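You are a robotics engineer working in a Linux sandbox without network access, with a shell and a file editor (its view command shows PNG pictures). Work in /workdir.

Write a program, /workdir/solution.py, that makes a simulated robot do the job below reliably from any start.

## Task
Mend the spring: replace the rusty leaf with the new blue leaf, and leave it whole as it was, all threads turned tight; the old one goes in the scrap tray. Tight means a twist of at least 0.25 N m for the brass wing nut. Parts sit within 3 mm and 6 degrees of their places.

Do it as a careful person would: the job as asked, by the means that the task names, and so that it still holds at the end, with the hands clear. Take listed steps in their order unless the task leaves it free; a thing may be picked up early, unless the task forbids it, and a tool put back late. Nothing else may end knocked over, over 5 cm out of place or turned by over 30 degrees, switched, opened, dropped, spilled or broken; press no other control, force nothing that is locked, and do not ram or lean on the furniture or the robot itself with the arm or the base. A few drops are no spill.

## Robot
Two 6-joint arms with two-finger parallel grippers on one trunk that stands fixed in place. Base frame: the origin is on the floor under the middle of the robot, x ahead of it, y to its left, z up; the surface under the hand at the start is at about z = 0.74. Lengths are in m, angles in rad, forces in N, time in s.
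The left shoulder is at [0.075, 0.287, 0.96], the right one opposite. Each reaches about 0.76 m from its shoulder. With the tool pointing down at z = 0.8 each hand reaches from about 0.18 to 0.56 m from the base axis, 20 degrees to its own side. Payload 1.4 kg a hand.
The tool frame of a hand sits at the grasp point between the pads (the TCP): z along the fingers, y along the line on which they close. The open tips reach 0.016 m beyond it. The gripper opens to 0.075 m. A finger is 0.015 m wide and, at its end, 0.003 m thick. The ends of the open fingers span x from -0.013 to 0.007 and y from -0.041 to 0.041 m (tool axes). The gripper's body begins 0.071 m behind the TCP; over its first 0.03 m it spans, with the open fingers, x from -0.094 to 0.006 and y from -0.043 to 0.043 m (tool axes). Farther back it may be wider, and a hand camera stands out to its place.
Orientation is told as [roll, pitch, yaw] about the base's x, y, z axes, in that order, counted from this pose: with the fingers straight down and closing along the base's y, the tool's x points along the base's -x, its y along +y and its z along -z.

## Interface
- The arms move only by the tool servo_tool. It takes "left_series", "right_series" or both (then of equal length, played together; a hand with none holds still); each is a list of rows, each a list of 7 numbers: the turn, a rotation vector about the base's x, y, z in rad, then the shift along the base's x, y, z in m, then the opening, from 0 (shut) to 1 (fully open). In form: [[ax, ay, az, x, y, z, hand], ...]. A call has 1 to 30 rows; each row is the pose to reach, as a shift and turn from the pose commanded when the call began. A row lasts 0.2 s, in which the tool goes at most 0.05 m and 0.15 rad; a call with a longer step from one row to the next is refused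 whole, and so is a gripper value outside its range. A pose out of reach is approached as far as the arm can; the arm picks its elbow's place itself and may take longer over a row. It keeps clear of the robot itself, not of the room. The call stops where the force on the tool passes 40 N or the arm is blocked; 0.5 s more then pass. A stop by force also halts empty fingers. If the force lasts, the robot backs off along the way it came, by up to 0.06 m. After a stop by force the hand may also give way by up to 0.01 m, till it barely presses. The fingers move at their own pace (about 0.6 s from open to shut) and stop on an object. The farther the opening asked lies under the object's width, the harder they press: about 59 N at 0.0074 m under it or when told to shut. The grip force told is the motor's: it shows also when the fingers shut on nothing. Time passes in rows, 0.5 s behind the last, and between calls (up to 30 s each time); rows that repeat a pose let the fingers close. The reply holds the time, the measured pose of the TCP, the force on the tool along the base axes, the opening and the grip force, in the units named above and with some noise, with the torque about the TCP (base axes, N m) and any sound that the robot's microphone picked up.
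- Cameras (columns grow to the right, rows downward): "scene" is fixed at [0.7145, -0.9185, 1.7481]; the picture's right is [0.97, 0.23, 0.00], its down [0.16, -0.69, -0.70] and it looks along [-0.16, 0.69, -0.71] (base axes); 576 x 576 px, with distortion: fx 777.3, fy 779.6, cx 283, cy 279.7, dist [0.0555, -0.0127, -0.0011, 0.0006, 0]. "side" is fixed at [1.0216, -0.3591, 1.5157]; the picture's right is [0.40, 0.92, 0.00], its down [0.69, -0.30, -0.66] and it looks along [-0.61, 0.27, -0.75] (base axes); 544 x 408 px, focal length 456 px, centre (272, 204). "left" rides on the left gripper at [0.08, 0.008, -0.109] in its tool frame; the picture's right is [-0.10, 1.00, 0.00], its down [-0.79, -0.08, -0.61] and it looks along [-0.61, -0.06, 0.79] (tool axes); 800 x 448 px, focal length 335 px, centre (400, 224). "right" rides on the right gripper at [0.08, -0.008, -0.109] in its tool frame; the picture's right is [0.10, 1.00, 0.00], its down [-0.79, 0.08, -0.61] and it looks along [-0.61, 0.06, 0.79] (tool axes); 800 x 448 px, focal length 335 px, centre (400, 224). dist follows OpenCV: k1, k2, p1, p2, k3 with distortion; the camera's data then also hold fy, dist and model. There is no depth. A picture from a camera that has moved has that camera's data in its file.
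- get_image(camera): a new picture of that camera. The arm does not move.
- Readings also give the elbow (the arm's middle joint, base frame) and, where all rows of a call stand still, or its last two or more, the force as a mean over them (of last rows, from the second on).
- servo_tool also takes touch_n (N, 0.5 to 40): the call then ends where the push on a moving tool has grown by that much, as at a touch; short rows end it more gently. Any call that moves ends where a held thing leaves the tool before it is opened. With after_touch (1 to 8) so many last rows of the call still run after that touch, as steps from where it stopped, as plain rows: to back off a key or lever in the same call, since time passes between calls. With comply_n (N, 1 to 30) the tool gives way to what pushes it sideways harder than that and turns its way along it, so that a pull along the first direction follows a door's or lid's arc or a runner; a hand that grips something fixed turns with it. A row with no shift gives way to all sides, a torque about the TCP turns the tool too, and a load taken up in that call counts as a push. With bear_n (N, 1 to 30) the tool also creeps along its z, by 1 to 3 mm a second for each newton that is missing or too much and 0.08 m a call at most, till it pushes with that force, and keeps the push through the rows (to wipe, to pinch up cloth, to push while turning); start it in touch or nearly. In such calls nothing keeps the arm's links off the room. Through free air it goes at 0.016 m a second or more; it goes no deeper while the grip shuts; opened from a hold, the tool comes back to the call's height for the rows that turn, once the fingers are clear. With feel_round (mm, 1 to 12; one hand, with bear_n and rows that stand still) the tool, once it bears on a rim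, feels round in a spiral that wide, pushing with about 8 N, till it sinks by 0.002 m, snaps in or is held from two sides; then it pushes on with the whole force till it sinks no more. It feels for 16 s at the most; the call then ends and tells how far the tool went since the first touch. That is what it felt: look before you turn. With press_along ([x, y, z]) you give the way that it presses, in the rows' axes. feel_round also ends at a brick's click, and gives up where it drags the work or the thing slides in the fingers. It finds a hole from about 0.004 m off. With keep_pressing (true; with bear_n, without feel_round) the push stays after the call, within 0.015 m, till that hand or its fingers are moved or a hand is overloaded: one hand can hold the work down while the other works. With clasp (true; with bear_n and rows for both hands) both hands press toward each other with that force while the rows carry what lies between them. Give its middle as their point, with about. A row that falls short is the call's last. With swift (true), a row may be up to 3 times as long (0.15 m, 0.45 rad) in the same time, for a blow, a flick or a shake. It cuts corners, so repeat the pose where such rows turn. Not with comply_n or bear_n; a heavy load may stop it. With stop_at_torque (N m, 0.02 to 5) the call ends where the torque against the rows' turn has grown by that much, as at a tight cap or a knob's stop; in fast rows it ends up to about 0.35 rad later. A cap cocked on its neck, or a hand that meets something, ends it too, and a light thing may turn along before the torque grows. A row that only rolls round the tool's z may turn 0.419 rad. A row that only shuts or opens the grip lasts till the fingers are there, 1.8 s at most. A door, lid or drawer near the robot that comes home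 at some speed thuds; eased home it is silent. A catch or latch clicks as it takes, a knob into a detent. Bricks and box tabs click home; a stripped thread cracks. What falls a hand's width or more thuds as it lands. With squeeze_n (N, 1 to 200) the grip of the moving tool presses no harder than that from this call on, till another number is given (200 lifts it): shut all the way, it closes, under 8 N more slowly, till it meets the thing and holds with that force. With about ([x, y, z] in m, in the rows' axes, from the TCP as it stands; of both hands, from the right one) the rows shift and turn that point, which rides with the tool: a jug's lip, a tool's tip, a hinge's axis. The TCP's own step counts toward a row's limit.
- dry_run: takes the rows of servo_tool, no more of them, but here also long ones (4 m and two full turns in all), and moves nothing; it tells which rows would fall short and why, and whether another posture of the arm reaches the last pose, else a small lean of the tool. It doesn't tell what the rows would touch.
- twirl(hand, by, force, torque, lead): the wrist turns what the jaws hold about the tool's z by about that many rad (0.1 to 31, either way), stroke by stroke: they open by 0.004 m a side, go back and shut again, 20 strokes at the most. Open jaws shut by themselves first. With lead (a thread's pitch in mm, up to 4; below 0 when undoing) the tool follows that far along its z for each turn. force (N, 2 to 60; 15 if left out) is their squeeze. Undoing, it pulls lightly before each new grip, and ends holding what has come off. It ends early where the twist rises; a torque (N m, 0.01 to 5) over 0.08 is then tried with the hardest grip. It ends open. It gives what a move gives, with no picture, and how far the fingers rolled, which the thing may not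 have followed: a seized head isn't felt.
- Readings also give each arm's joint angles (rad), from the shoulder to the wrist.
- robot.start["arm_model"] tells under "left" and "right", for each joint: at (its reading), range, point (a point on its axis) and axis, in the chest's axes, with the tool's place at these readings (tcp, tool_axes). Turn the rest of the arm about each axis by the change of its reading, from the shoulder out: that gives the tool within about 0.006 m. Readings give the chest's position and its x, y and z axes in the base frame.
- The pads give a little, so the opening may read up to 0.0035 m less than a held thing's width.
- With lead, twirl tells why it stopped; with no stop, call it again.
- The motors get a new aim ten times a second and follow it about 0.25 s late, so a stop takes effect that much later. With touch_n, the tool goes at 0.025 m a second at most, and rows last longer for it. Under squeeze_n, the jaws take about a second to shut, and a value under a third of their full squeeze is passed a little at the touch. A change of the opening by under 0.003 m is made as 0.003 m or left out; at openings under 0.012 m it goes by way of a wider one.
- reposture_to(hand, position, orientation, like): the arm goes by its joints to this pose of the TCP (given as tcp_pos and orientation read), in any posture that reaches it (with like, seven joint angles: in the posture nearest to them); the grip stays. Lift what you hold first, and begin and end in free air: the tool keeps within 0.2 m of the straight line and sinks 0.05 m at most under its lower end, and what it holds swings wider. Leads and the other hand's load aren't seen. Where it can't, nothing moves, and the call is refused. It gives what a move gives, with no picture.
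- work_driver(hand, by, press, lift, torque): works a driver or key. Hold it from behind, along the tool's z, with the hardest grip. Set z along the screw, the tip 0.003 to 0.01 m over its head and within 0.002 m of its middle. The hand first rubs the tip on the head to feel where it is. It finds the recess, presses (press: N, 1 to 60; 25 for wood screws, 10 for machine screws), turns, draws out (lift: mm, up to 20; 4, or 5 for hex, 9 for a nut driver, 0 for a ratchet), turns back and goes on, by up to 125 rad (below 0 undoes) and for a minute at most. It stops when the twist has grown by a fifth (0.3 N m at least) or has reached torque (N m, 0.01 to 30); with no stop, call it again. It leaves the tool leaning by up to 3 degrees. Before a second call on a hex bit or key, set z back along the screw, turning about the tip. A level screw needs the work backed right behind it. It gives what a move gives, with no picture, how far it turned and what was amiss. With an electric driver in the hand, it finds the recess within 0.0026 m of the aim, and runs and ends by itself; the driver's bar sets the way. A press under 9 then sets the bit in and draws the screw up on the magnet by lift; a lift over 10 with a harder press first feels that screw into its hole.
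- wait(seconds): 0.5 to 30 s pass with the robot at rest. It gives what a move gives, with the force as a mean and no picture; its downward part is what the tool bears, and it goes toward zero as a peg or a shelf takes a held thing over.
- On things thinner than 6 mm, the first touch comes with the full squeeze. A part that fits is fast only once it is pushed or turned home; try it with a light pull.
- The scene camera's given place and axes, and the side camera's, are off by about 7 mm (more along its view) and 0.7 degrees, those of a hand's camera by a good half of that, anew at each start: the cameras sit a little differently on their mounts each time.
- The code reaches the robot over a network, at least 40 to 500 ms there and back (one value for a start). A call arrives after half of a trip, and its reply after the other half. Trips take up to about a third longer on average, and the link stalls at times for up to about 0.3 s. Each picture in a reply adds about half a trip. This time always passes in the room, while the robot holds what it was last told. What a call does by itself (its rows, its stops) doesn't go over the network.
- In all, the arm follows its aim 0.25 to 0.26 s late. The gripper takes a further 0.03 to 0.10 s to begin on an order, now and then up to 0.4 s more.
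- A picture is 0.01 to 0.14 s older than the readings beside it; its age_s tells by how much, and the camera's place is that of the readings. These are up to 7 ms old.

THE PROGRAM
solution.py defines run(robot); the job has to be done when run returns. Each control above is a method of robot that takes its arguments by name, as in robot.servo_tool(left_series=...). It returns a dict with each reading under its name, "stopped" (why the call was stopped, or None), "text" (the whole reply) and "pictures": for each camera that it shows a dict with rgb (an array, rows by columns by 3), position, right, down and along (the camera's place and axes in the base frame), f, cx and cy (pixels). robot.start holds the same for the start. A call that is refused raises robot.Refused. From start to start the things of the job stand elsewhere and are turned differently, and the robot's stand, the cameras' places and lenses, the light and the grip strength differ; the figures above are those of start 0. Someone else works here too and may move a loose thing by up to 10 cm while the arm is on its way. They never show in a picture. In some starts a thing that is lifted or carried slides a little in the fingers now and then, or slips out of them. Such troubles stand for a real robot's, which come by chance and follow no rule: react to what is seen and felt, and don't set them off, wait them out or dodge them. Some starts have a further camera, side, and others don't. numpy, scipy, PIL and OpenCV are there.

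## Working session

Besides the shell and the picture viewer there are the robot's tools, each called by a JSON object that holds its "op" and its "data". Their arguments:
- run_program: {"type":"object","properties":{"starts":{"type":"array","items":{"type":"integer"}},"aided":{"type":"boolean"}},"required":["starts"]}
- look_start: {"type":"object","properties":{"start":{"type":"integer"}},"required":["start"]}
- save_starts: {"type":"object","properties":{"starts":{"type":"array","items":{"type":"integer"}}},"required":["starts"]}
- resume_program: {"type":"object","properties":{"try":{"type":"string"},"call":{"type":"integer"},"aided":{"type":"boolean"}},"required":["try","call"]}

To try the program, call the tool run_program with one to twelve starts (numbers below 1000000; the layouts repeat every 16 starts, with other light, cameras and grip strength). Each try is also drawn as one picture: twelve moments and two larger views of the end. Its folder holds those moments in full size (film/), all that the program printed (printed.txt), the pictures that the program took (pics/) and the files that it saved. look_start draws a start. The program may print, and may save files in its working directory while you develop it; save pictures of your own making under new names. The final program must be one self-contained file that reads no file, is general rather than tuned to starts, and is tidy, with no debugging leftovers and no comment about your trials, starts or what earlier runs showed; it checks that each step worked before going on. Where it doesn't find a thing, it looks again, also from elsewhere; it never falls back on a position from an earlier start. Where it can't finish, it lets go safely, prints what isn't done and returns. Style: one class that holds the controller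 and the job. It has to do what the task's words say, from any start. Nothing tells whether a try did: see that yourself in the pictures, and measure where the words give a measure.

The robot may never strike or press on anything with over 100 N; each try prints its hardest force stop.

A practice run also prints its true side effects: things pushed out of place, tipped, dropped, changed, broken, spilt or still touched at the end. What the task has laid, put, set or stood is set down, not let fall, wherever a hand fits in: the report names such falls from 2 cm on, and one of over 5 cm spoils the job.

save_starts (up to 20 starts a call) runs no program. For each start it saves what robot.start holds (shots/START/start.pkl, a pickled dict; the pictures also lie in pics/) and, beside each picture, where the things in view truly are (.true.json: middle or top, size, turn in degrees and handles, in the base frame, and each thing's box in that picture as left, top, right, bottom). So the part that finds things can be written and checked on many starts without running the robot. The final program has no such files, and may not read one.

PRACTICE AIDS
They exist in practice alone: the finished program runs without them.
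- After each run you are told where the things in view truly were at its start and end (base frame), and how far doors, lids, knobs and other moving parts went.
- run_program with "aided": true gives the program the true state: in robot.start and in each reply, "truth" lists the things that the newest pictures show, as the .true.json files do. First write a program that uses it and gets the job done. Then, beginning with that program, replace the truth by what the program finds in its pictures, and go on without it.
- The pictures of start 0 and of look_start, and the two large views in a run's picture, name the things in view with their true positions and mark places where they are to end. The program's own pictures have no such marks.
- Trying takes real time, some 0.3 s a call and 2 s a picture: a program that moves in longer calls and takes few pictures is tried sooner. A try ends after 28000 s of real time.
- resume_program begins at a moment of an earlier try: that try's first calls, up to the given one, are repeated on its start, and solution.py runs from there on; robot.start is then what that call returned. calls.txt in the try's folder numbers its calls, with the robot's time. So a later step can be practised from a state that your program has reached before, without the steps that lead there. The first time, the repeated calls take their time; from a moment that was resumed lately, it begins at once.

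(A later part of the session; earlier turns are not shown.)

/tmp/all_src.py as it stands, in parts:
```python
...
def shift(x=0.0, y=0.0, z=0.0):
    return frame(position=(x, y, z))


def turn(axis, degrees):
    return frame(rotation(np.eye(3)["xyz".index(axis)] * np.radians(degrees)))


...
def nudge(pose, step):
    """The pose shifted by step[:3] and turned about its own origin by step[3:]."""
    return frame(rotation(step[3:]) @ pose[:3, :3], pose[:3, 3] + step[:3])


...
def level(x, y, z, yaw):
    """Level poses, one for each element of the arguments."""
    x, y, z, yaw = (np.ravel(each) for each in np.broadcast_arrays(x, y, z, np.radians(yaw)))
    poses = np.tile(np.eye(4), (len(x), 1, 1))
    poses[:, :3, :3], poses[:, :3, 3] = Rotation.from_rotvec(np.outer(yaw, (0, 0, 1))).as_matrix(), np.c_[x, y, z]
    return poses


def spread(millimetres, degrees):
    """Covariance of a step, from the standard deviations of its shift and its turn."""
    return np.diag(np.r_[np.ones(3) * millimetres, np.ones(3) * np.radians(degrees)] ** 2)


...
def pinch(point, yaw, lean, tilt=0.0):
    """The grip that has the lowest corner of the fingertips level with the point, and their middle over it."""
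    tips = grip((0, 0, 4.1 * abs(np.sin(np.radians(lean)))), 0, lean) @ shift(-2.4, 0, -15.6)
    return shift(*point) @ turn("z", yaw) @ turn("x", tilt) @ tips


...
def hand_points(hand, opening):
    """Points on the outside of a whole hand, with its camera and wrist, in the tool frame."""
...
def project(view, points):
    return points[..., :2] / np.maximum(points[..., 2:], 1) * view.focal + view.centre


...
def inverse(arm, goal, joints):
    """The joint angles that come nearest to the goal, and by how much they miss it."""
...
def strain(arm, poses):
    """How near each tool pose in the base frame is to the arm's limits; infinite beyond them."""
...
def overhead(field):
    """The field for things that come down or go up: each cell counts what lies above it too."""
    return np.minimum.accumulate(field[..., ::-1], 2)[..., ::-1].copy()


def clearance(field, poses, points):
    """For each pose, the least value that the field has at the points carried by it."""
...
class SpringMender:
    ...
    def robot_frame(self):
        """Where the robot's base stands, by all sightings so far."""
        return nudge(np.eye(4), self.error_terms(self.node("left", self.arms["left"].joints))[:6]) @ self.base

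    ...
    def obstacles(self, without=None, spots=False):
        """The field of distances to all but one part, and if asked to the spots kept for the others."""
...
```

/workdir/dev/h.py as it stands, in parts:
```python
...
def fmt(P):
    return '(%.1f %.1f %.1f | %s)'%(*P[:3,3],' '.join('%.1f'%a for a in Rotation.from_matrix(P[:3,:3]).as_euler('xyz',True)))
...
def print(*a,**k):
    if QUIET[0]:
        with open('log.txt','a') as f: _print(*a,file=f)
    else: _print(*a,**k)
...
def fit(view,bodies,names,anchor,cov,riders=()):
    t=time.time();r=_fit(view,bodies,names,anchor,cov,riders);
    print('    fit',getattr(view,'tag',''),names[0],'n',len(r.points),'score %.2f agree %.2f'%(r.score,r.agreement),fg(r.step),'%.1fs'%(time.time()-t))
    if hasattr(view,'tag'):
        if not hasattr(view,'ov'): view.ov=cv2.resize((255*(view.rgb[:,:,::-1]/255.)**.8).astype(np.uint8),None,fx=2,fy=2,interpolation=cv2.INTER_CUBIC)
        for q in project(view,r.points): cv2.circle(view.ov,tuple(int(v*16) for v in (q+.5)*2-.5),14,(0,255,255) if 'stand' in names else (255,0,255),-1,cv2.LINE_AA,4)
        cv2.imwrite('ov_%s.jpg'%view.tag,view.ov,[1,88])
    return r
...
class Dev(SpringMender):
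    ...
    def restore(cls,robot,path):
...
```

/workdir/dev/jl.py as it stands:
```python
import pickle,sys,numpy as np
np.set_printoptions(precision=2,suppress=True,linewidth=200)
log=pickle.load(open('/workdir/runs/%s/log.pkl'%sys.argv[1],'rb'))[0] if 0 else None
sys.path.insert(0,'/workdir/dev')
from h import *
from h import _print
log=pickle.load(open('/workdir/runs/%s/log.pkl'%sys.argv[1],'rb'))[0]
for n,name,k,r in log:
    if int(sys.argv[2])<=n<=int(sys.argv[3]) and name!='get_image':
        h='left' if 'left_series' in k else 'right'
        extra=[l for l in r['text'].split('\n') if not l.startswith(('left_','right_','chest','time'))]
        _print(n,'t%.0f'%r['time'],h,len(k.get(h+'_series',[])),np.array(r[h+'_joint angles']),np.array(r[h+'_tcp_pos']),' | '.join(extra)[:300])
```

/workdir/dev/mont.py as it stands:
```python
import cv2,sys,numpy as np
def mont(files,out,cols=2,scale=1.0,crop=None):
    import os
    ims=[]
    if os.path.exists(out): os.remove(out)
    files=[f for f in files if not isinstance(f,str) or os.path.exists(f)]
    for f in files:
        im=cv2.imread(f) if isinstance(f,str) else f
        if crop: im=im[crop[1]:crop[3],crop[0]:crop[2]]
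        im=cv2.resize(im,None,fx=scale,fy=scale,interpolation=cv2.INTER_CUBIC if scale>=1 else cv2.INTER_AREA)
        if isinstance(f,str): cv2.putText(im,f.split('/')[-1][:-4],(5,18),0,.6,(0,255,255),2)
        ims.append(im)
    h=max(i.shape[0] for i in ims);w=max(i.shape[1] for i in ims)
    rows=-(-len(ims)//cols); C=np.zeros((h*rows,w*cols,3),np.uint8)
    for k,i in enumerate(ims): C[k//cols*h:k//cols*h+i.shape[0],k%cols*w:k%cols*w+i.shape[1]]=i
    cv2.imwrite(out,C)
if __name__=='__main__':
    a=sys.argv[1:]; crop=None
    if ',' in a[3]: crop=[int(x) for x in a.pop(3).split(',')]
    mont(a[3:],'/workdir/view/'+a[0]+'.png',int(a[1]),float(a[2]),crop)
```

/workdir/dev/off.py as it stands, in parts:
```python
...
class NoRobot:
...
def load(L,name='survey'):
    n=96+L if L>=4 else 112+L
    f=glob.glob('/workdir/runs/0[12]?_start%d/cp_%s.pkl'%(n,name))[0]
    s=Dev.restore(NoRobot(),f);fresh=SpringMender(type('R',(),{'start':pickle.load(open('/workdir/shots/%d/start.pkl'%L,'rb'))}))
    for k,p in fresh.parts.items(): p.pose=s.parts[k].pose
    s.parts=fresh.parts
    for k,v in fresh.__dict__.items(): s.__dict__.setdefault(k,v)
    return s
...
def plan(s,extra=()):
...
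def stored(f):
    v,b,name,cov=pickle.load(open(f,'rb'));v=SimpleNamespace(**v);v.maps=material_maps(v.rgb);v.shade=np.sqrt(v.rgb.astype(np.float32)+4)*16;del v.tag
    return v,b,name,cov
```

```bash
cd /workdir && cat > dev/p1.py <<'E'
from off import *
from mont import mont
s=Dev.restore(NoRobot(),'/workdir/runs/033_start218/cp_1.pkl')
im=plan(s)
w,sh=s.votes
v=(np.clip(w/np.maximum(sh,1e-3),0,1)*200+55*(sh>0.2)).astype(np.uint8).T[::-1]
v=cv2.cvtColor(cv2.resize(v,None,fx=2,fy=2,interpolation=cv2.INTER_NEAREST)[70:440],cv2.COLOR_GRAY2BGR)
R='/workdir/runs/033_start218/'
mont([im,v,cv2.resize(cv2.imread(R+'ov_010_scene.jpg'),None,fx=.45,fy=.45),cv2.resize(cv2.imread(R+'ov_003_left.jpg'),None,fx=.4,fy=.4),cv2.imread('/workdir/runs/033_start215/ov_298_left.jpg')[100:500,500:1100]],'/workdir/view/a.png',3,1)
nut,field,yaws=s.parts['nut'],overhead(s.obstacles('nut')),np.arange(-270,271,15)
for hand in HANDS:
  for lean in(0,10,15,20,25):
    T=level(0,0,92,yaws)@pinch(NUT_HUB,0,lean)
    st=strain(s.arms[hand],inv(s.robot_frame())@T)
    print(hand,lean,' '.join('%3.0f'%c if np.isfinite(x) else '  .' for c,x in zip(clearance(field,T,hand_points(hand,62)),st)))
print(' '*7,' '.join('%3.0f'%abs(y) for y in yaws))
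E
cd dev && python3 p1.py; python3 jl.py 033_start218 16 19
```

```text
left 0   .   4   4   .   .   .   .   .   .   .   .   .   4   4   .   .   .   .   .   .   .   .   .   .   .   4   4   .   .   .   .   .   .   .   .   .   4
left 10   4   4   4   .   .   .   .   .   .   .   .   .   4   4   4   4   8  12  14  12   8   4   4   4   4   4   4   .   .   .   .   .   .   .   .   .   4
left 15   4   4   4   .   .   .   .   .   .   .   .   .   4   4   4   4   8  12  14  12   8   4   4   4   4   4   4   .   .   .   .   .   .   .   .   .   4
left 20   4   4   .   .   .   .   .   .   .   .   .   .   .   4   4   4   8  12  14  12   8   4   4   4   4   4   .   .   .   .   .   .   .   .   .   .   .
left 25   4   4   .   .   .   .   .   .   .   .   .   .   .   4   4   4   8  12  14  12   8   4   4   4   4   4   .   .   .   .   .   .   .   .   .   .   .
right 0   .   .   .   .   .   .   .   .   .   .   .   .   .   .   .   .   .   .   .   .   .   .   .   .   .   .   .   .   .   .   .   .   .   .   .   .   .
right 10   .   .   .   .   .   .   .   .   .   .   .   .   .   .   .   .   .   .   .   .   .   .   .   .   .   .   .   .   .   .   .   .   .   .   .   .   .
right 15   .   .   .   .   .   .   .   .   .   .   .   .   .   .   .   .   .   .   .   .   .   .   .   .   .   .   .   .   .   .   .   .   .   .   .   .   .
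right 20   4   4   4   4   .   .   .   .   .   .   .   .   .   .   .   .   .   .   .   .   .   4   4   4   4   4   4   4   .   .   .   .   .   .   .   .   .
right 25   4   4   4   4   .   .   .   .   .   .   .   .   .   .   .   .   .   .   .   .   8   4   4   4   4   4   4   4   .   .   .   .   .   .   .   .   .
        270 255 240 225 210 195 180 165 150 135 120 105  90  75  60  45  30  15   0  15  30  45  60  75  90 105 120 135 150 165 180 195 210 225 240 255 270
16 t48 right 4 [ 1.14  0.85  0.    1.35  0.83  1.32 -1.38] [0.26 0.13 0.79] right joints allow a turn about the tool's z of: [3.491, 0.0]
18 t50 right 4 [ 1.14  0.85  0.    1.35  0.83  1.32 -1.38] [0.26 0.13 0.79] right hand out of reach, approached as far as the arm can: row 3 (row 3: the arm would meet the robot's body; short by 0.004 m and 0.0 rad) | right joints allow a turn about the tool's z of: [3.491, 0.0]
19 t52 right 0 [ 1.14  0.85  0.    1.35  0.83  1.32 -1.38] [0.26 0.13 0.79] 
```

View /workdir/view/a.png

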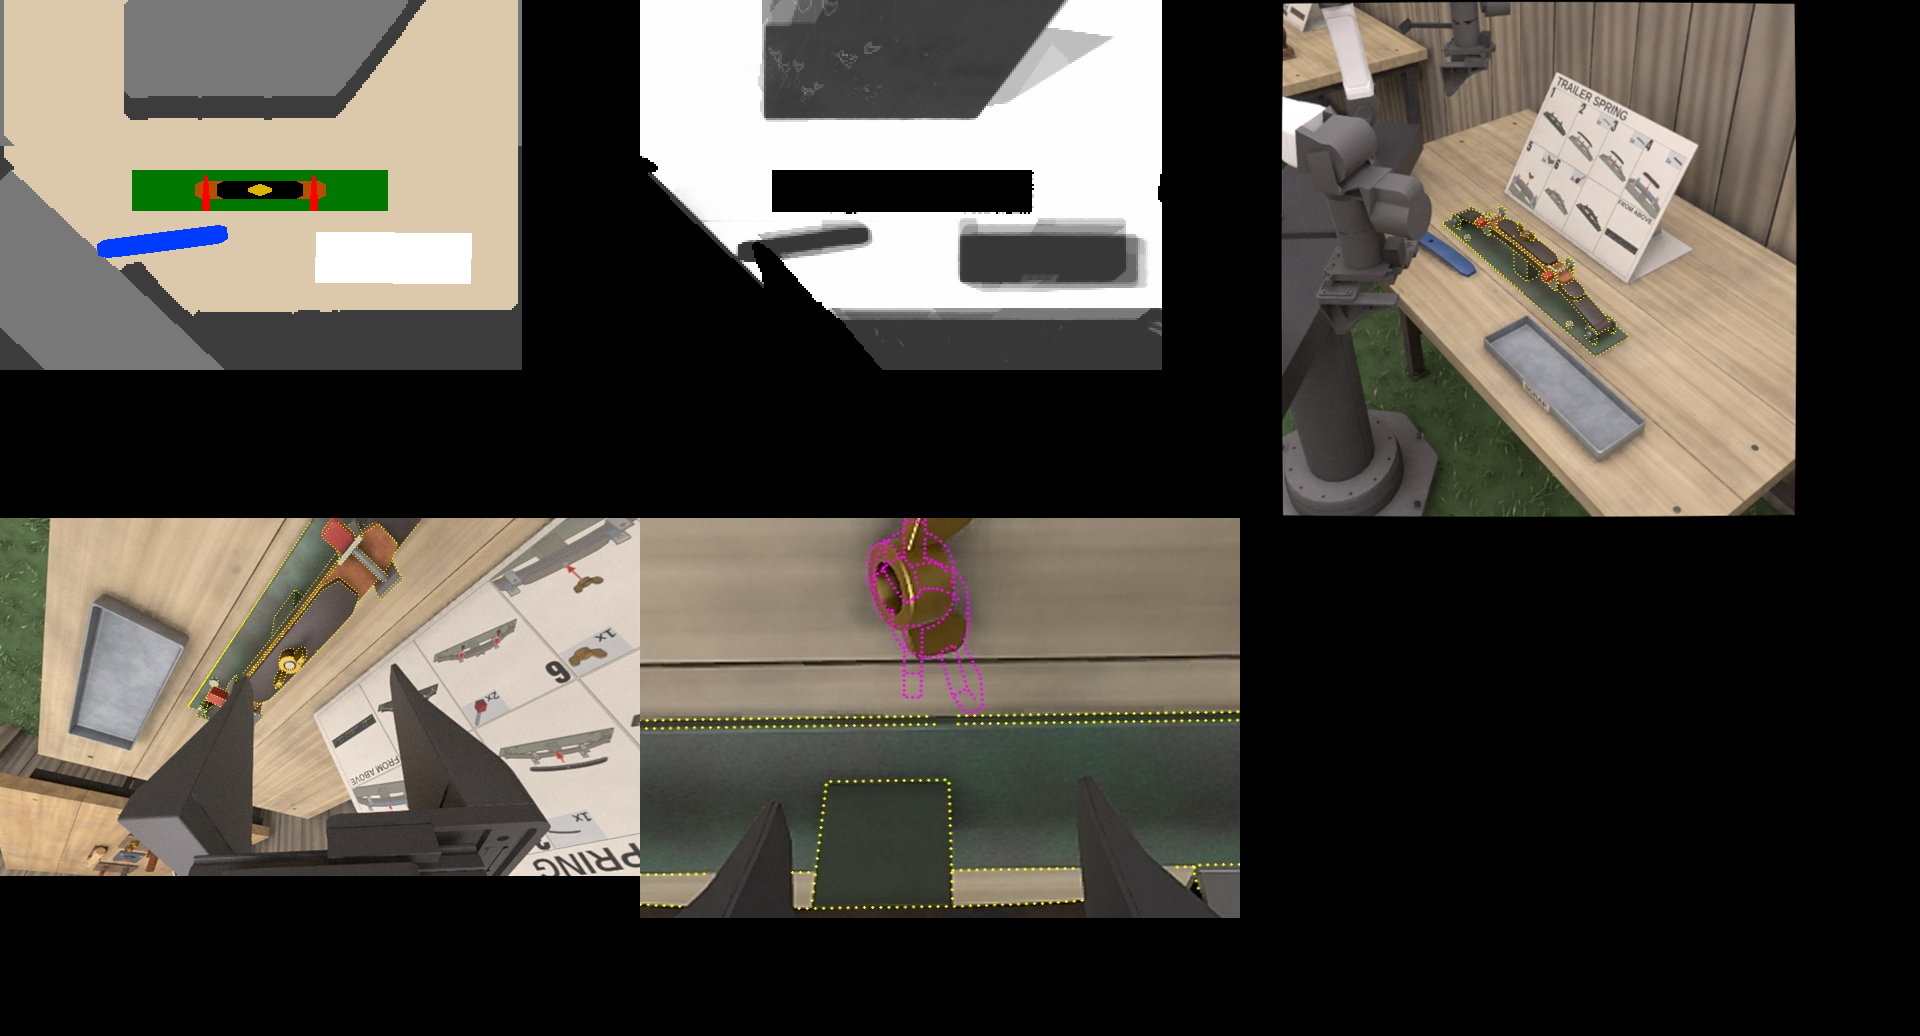

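```bash
cd /workdir && cat > dev/p2.py <<'E'
from off import *
s=Dev.restore(NoRobot(),'/workdir/runs/033_start218/cp_1.pkl')
print(fmt(inv(s.robot_frame())))
yaws=np.arange(-150,151,10)
print(' '*11,' '.join('%3.0f'%abs(y) for y in yaws))
arm=s.arms['left']
for lean in(5,10,15,20,25):
  for dz in(0,35):
    T=inv(s.robot_frame())@level(0,0,92+dz,yaws)@pinch(NUT_HUB,0,lean)
    st=strain(arm,T)
    print('%2d %2d strain'%(lean,dz),' '.join('%3.0f'%c if np.isfinite(c) else '  .' for c in st))
    r=[inverse(arm,t,arm.zero) for t in T]
    print('%2d %2d miss  '%(lean,dz),' '.join('%3.0f'%c[1] for c in r))
    if lean==10 and dz==35:
      for j in range(6): print('     joint%d'%j,' '.join('%3.0f'%np.degrees(c[0][j]) for c in r))
print(np.degrees(arm.limits))
E
cd dev && python3 p2.py
```

```text
(473.8 35.7 737.1 | 0.0 0.5 -46.9)
            150 140 130 120 110 100  90  80  70  60  50  40  30  20  10   0  10  20  30  40  50  60  70  80  90 100 110 120 130 140 150
 5  0 strain   .   .   .   .   .   .   3   2   3   3   3   .   .   .   .   .   .   .   .   .   .   .   .   3   3   2   2   3   .   .   .
 5  0 miss   402 455 126  72  18   0   0   0   0   0   0   0   0   0   0   0   0   0   0   0   0   0   0   0   0   0   0   0   0  26  80
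 5 35 strain   .   .   .   .   .   .   3   3   .   .   .   .   .   .   .   .   .   .   .   .   .   .   .   .   .   .   3   3   .   .   .
 5 35 miss   402 456 126  72  18   0   0   0   0   0   0  26  32   8  11  14  27  18  19  28  24   4  25   0   0   0   0   0   0  26  80
10  0 strain   .   .   .   .   .   .   3   2   2   2   2   2   2   2   2   2   2   2   2   2   2   2   2   2   2   2   2   3   .   .   .
10  0 miss   399 450 134  81  28   0   0   0   0   0   0   0   0   0   0   0   0   0   0   0   0   0   0   0   0   0   0   0   0  36  89
10 35 strain   .   .   .   .   .   .   .   .   .   .   .   .   .   .   .   .   .   .   .   .   .   .   .   .   .   .   .   .   .   .   .
10 35 miss   399 450 133  80  27   0   0   0   0   0   0   0   0   0   0   0   0   0   0   0   0   0   0   0   0   0   0   0   0  35  88
     joint0  30  30  34  34  34  34  34  34  34  34  34  34  34  34  33  33  33  33  32  32  32  32  31  31  31  31  31  31  31  31  31
     joint1  47  44  57  57  58  58  58  58  58  58  58  58  59  59  59  59  59  59  59  59  59  59  58  58  58  58  58  58  58  58  57
     joint2  59  63  42  40  40  39  39  39  39  38  38  38  38  38  38  38  38  38  38  38  38  38  38  38  38  39  39  39  39  39  40
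     joint3  85  82  88  88  88  87  86  84  82  81  79  78  77  76  75  74  74  74  74  75  76  77  78  80  81  83  84  86  88  88  88
     joint4  88  86  84  83  82  81  80  80  80  81  81  82  83  85  86  88  89  91  93  94  96  97  98  99 100 100 100 100  99  98  98
     joint5 118 118 -118 -118 -118 -113 -103 -93 -83 -72 -62 -53 -43 -33 -23 -14  -4   5  15  25  34  44  54  64  74  84  94 104 115 118 118
15  0 strain   .   .   .   .   .   .   4   3   2   2   2   2   2   2   2   1   1   1   1   2   2   2   2   2   2   2   3   4   .   .   .
15  0 miss   396 445 142  90  38   0   0   0   0   0   0   0   0   0   0   0   0   0   0   0   0   0   0   0   0   0   0   0   0  46  98
15 35 strain   .   .   .   .   .   .   .   .   3   3   3   2   2   2   2   2   2   2   2   2   2   2   2   3   3   .   .   .   .   .   .
15 35 miss   425 457 193 113 107  59  19   0   0   0   0   0   0   0   0   0   0   0   0   0   0   0   0   0   0   0   0  25  67 116 154
20  0 strain   .   .   .   .   .   .   .   3   2   2   2   1   1   1   1   1   1   1   1   1   1   1   1   2   2   2   3   .   .   .   .
20  0 miss   444 495 175 144 100  39   0   0   0   0   0   0   0   0   0   0   0   0   0   0   0   0   0   0   0   0   0   0  49 102 125
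20 35 strain   .   .   .   .   .   .   .   .   3   2   2   2   2   1   1   1   1   1   1   1   1   2   2   2   3   3   .   .   .   .   .
20 35 miss   465 512 218 189 165  59  88   4   0   0   0   0   0   0   0   0   0   0   0   0   0   0   0   0   0   0  13 103 119 150 166
25  0 strain   .   .   .   .   .   .   .   3   2   2   1   1   1   0   0   0   0   0   0   0   0   1   1   1   2   2   3   .   .   .   .
25  0 miss   464 505 213 176 152 106  32   0   0   0   0   0   0   0   0   0   0   0   0   0   0   0   0   0   0   0   0  49 116 129 148
25 35 strain   .   .   .   .   .   .   .   .   3   2   2   1   1   1   1   0   0   0   0   1   1   1   1   2   2   3   .   .   .   .   .
25 35 miss   458 512 180 144 112  91  57  28   0   0   0   0   0   0   0   0   0   0   0   0   0   0   0   0   0   0  46  78 167 170 187
[[-148.  -88.    2.  -88.    2. -118.]
 [ 173.  118.  175.   88.  178.  118.]]
```

```bash
cd /workdir && python3 - <<'E'
import json,glob,pickle
import numpy as np
T=json.load(open(glob.glob('shots/10/pics/*scene.true.json')[0]))
print(json.dumps(T)[:1500])
E
```

```text
{"time_s": 0.0, "things": [{"name": "long black leaf", "centre": [0.47, 0.046, 0.804], "size": [0.33, 0.035, 0.025], "yaw": -45.0, "tilt": 0, "foot_top_z": [0.791, 0.816], "box": [224, 173, 350, 325]}, {"name": "blue leaf", "centre": [0.259, 0.111, 0.749], "size": [0.26, 0.035, 0.017], "yaw": -38.0, "tilt": 0, "foot_top_z": [0.74, 0.757], "box": [158, 183, 222, 262]}, {"name": "short black leaf", "centre": [0.47, 0.046, 0.826], "size": [0.17, 0.035, 0.011], "yaw": -45.0, "tilt": 0, "foot_top_z": [0.821, 0.832], "box": [246, 193, 320, 277]}, {"name": "red clip pin", "centre": [0.389, 0.118, 0.824], "size": [0.014, 0.014, 0.07], "yaw": -45.0, "tilt": 92, "foot_top_z": [0.816, 0.832], "box": [221,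 182, 255, 206]}, {"name": "red clip pin", "centre": [0.542, -0.035, 0.824], "size": [0.014, 0.014, 0.07], "yaw": -45.0, "tilt": 92, "foot_top_z": [0.816, 0.832], "box": [298, 276, 334, 302]}, {"name": "brass wing nut", "centre": [0.47, 0.046, 0.844], "size": [0.049, 0.021, 0.025], "yaw": -45.0, "tilt": 0, "foot_top_z": [0.832, 0.857], "box": [272, 212, 293, 239]}, {"name": "rusty leaf", "centre": [0.47, 0.046, 0.815], "size": [0.26, 0.035, 0.017], "yaw": -45.0, "tilt": 0, "foot_top_z": [0.807, 0.824], "box": [232, 180, 337, 303]}, {"name": "scrap", "top": [0.566, -0.24, 0.744], "size": [0.304, 0.094], "yaw": -45.0}, {"name": "scrap tray", "centre": [0.566, -0.24, 0.752], "size": [0.31, 0.1, 0.025], "yaw": -45.0, "tilt": 0, "foot_top_z": [0.74, 0.765], "box": [225, 334, 406, 549]}, {"na
```

```bash
cd /workdir && python3 - <<'E'
import json,glob,pickle
import numpy as np
rows=[]
for n in range(36):
    T={}
    for f in glob.glob('shots/%d/pics/*.true.json'%n):
        for t in json.load(open(f))['things']: T[t['name']]=t
    rows.append((n%16,n,T['brass wing nut']['centre'],T['brass wing nut']['yaw'],T.get('blue leaf',{}).get('centre'),T.get('blue leaf',{}).get('yaw')))
for r in sorted(rows): print(r, round(np.hypot(r[2][0]-.06,r[2][1]-.3),3), round(np.hypot(r[2][0]-.06,r[2][1]+.3),3))
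E
```

```text
(0, 0, [0.47, 0.046, 0.844], -45.0, [0.281, 0.096, 0.749], -50.0) 0.482 0.536
(0, 16, [0.47, 0.046, 0.844], -45.0, [0.281, 0.096, 0.749], -50.0) 0.482 0.536
(0, 32, [0.47, 0.046, 0.844], -45.0, [0.281, 0.096, 0.749], -50.0) 0.482 0.536
(1, 1, [0.435, 0.223, 0.844], -45.0, [0.24, 0.177, 0.749], -36.0) 0.383 0.644
(1, 17, [0.435, 0.223, 0.844], -45.0, [0.24, 0.178, 0.749], -36.0) 0.383 0.644
(1, 33, [0.435, 0.223, 0.844], -45.0, [0.24, 0.178, 0.749], -36.0) 0.383 0.644
(2, 2, [0.399, 0.188, 0.844], -45.0, [0.267, 0.146, 0.749], -37.0) 0.357 0.594
(2, 18, [0.399, 0.188, 0.844], -45.0, [0.267, 0.146, 0.749], -37.0) 0.357 0.594
(2, 34, [0.4, 0.187, 0.844], -45.0, [0.267, 0.146, 0.749], -37.0) 0.358 0.594
(3, 3, [0.47, 0.258, 0.844], -45.0, [0.209, 0.439, 0.749], -51.0) 0.412 0.692
(3, 19, [0.47, 0.258, 0.844], -45.0, [0.209, 0.439, 0.749], -51.0) 0.412 0.692
(3, 35, [0.47, 0.258, 0.844], -45.0, [0.209, 0.439, 0.749], -51.0) 0.412 0.692
(4, 4, [0.435, 0.223, 0.844], -45.0, [0.305, 0.289, 0.749], -139.0) 0.383 0.644
(4, 20, [0.435, 0.223, 0.844], -45.0, [0.305, 0.289, 0.749], -139.0) 0.383 0.644
(5, 5, [0.399, 0.117, 0.844], -45.0, [0.277, 0.191, 0.749], 37.0) 0.385 0.537
(5, 21, [0.4, 0.117, 0.844], -45.0, [0.277, 0.191, 0.749], 37.0) 0.386 0.538
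(6, 6, [0.47, 0.046, 0.844], -45.0, [0.255, 0.145, 0.749], -39.0) 0.482 0.536
(6, 22, [0.47, 0.046, 0.844], -45.0, [0.255, 0.145, 0.749], -39.0) 0.482 0.536
(7, 7, [0.435, 0.152, 0.844], -45.0, [0.343, 0.187, 0.749], -132.0) 0.403 0.587
(7, 23, [0.435, 0.152, 0.844], -45.0, [0.343, 0.187, 0.749], -132.0) 0.403 0.587
(8, 8, [0.4, 0.187, 0.844], -45.0, [0.348, 0.264, 0.749], -133.0) 0.358 0.594
(8, 24, [0.4, 0.187, 0.844], -45.0, [0.348, 0.264, 0.749], -133.0) 0.358 0.594
(9, 9, [0.47, 0.117, 0.844], -45.0, [0.263, 0.12, 0.749], -48.0) 0.449 0.585
(9, 25, [0.47, 0.117, 0.844], -45.0, [0.263, 0.12, 0.749], -48.0) 0.449 0.585
(10, 10, [0.47, 0.046, 0.844], -45.0, [0.259, 0.111, 0.749], -38.0) 0.482 0.536
(10, 26, [0.47, 0.046, 0.844], -45.0, [0.259, 0.111, 0.749], -38.0) 0.482 0.536
(11, 11, [0.4, 0.258, 0.844], -45.0, [0.169, 0.404, 0.749], -62.0) 0.343 0.653
(11, 27, [0.4, 0.258, 0.844], -45.0, [0.169, 0.404, 0.749], -62.0) 0.343 0.653
(12, 12, [0.435, 0.152, 0.844], -45.0, [0.264, 0.213, 0.749], -48.0) 0.403 0.587
(12, 28, [0.435, 0.152, 0.844], -45.0, [0.264, 0.213, 0.749], -48.0) 0.403 0.587
(13, 13, [0.47, 0.046, 0.844], -45.0, [0.24, 0.139, 0.749], -52.0) 0.482 0.536
(13, 29, [0.47, 0.046, 0.844], -45.0, [0.24, 0.139, 0.749], -52.0) 0.482 0.536
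(14, 14, [0.435, 0.081, 0.844], -45.0, [0.255, 0.15, 0.749], -65.0) 0.434 0.535
(14, 30, [0.435, 0.081, 0.844], -45.0, [0.255, 0.15, 0.749], -65.0) 0.434 0.535
(15, 15, [0.47, 0.046, 0.844], -45.0, [0.305, 0.108, 0.749], -49.0) 0.482 0.536
(15, 31, [0.47, 0.046, 0.844], -45.0, [0.305, 0.108, 0.749], -49.0) 0.482 0.536
```

```bash
cd /workdir && cat > dev/p3.py <<'E'
from off import *
from mont import mont
ims=[]
for f in ('298_left','314_left','286_left','288_left'):
  v,b,name,cov=stored('/workdir/runs/033_start215/m_%s_nut.pkl'%f)
  best=[]
  for yaw in (80,90,100):
   for roll in(-20,0,20):
    P=shift(-17,-93,10.4)@turn('z',yaw)@turn('x',90)@turn('z',roll)@shift(z=-8)
    for flip in(0,180):
      Q=shift(-17,-93,0)@turn('z',flip)@shift(17,93,0)@P
      b['nut']=(b['nut'][0],inv(v.pose)@Q)
      QUIET[0]=True
      r=fit(v,b,['nut'],b['nut'][1],spread((4,1,4),(5,10,8)))
      best.append((r.agreement,r.score,yaw,roll,flip,Q@nudge(np.eye(4),r.step),r.points))
  best.sort(key=lambda e:-e[0]*e[1])
  QUIET[0]=False
  for e in best[:4]: print(f,'%.2f %.2f'%e[:2],e[2:5],e[5][:3,3],'axis',e[5][:3,2],'wing',e[5][:3,0])
  im=cv2.resize(v.rgb[:,:,::-1],None,fx=5,fy=5,interpolation=cv2.INTER_CUBIC)
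  q=project(v,best[0][6])
  for p in q: cv2.circle(im,tuple(int(x) for x in (p+.5)*5-.5),1,(255,0,255),-1)
  c=(q.mean(0)*5).astype(int);ims.append(im[max(c[1]-250,0):c[1]+250,max(c[0]-200,0):c[0]+200])
mont(ims,'/workdir/view/a.png',4,1)
E
cd dev && python3 p3.py; rm -f log.txt
```

```text
298_left 0.76 0.84 (90, 0, 180) [ -6.29 -92.45  11.36] axis [-0.82  0.1  -0.56] wing [-0.09 -1.   -0.03]
298_left 0.45 0.88 (80, -20, 180) [ -3.52 -94.47  10.1 ] axis [-0.95  0.09 -0.3 ] wing [-0.09 -1.   -0.01]
298_left 0.42 0.90 (80, 0, 180) [ -3.46 -93.64  10.24] axis [-0.95  0.07 -0.31] wing [-0.08 -1.    0.02]
298_left 0.44 0.85 (80, 20, 180) [ -3.94 -92.18  10.38] axis [-0.94  0.06 -0.33] wing [-0.1  -0.99  0.09]
314_left 0.56 0.81 (90, 0, 180) [ -4.8  -91.65   9.94] axis [-0.89  0.06 -0.45] wing [-0.09 -1.    0.03]
314_left 0.47 0.89 (80, 0, 180) [ -4.11 -93.78   9.99] axis [-0.92  0.09 -0.37] wing [-0.09 -1.   -0.01]
314_left 0.44 0.85 (80, 20, 180) [ -3.91 -91.91   9.9 ] axis [-0.93  0.06 -0.35] wing [-0.09 -0.99  0.08]
314_left 0.42 0.88 (80, -20, 180) [ -3.6  -94.34  10.06] axis [-0.94  0.09 -0.32] wing [-0.09 -1.   -0.01]
286_left 0.80 0.97 (90, 20, 180) [ -4.8  -94.13  10.59] axis [-0.96  0.09 -0.25] wing [-0.06 -0.99 -0.11]
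286_left 0.79 0.97 (90, 0, 180) [ -4.69 -94.13  10.45] axis [-0.96  0.09 -0.25] wing [-0.06 -0.99 -0.14]
286_left 0.79 0.96 (80, -20, 180) [ -4.91 -94.09  10.86] axis [-0.97  0.09 -0.24] wing [-0.05 -0.99 -0.15]
286_left 0.80 0.94 (80, 0, 180) [ -4.61 -94.11  10.34] axis [-0.96  0.09 -0.25] wing [-0.05 -0.99 -0.14]
288_left 0.92 0.95 (80, -20, 180) [ -4.11 -95.05  10.71] axis [-0.93  0.09 -0.35] wing [-0.09 -1.   -0.  ]
288_left 0.90 0.95 (80, 20, 180) [ -4.29 -95.89  10.64] axis [-0.92  0.14 -0.37] wing [-0.24 -0.94  0.24]
288_left 0.87 0.96 (90, -20, 180) [ -3.7  -95.29   9.99] axis [-0.93  0.09 -0.34] wing [-0.11 -0.99  0.02]
288_left 0.86 0.95 (90, 0, 180) [ -4.19 -95.34  10.44] axis [-0.93  0.11 -0.35] wing [-0.15 -0.98  0.11]
```

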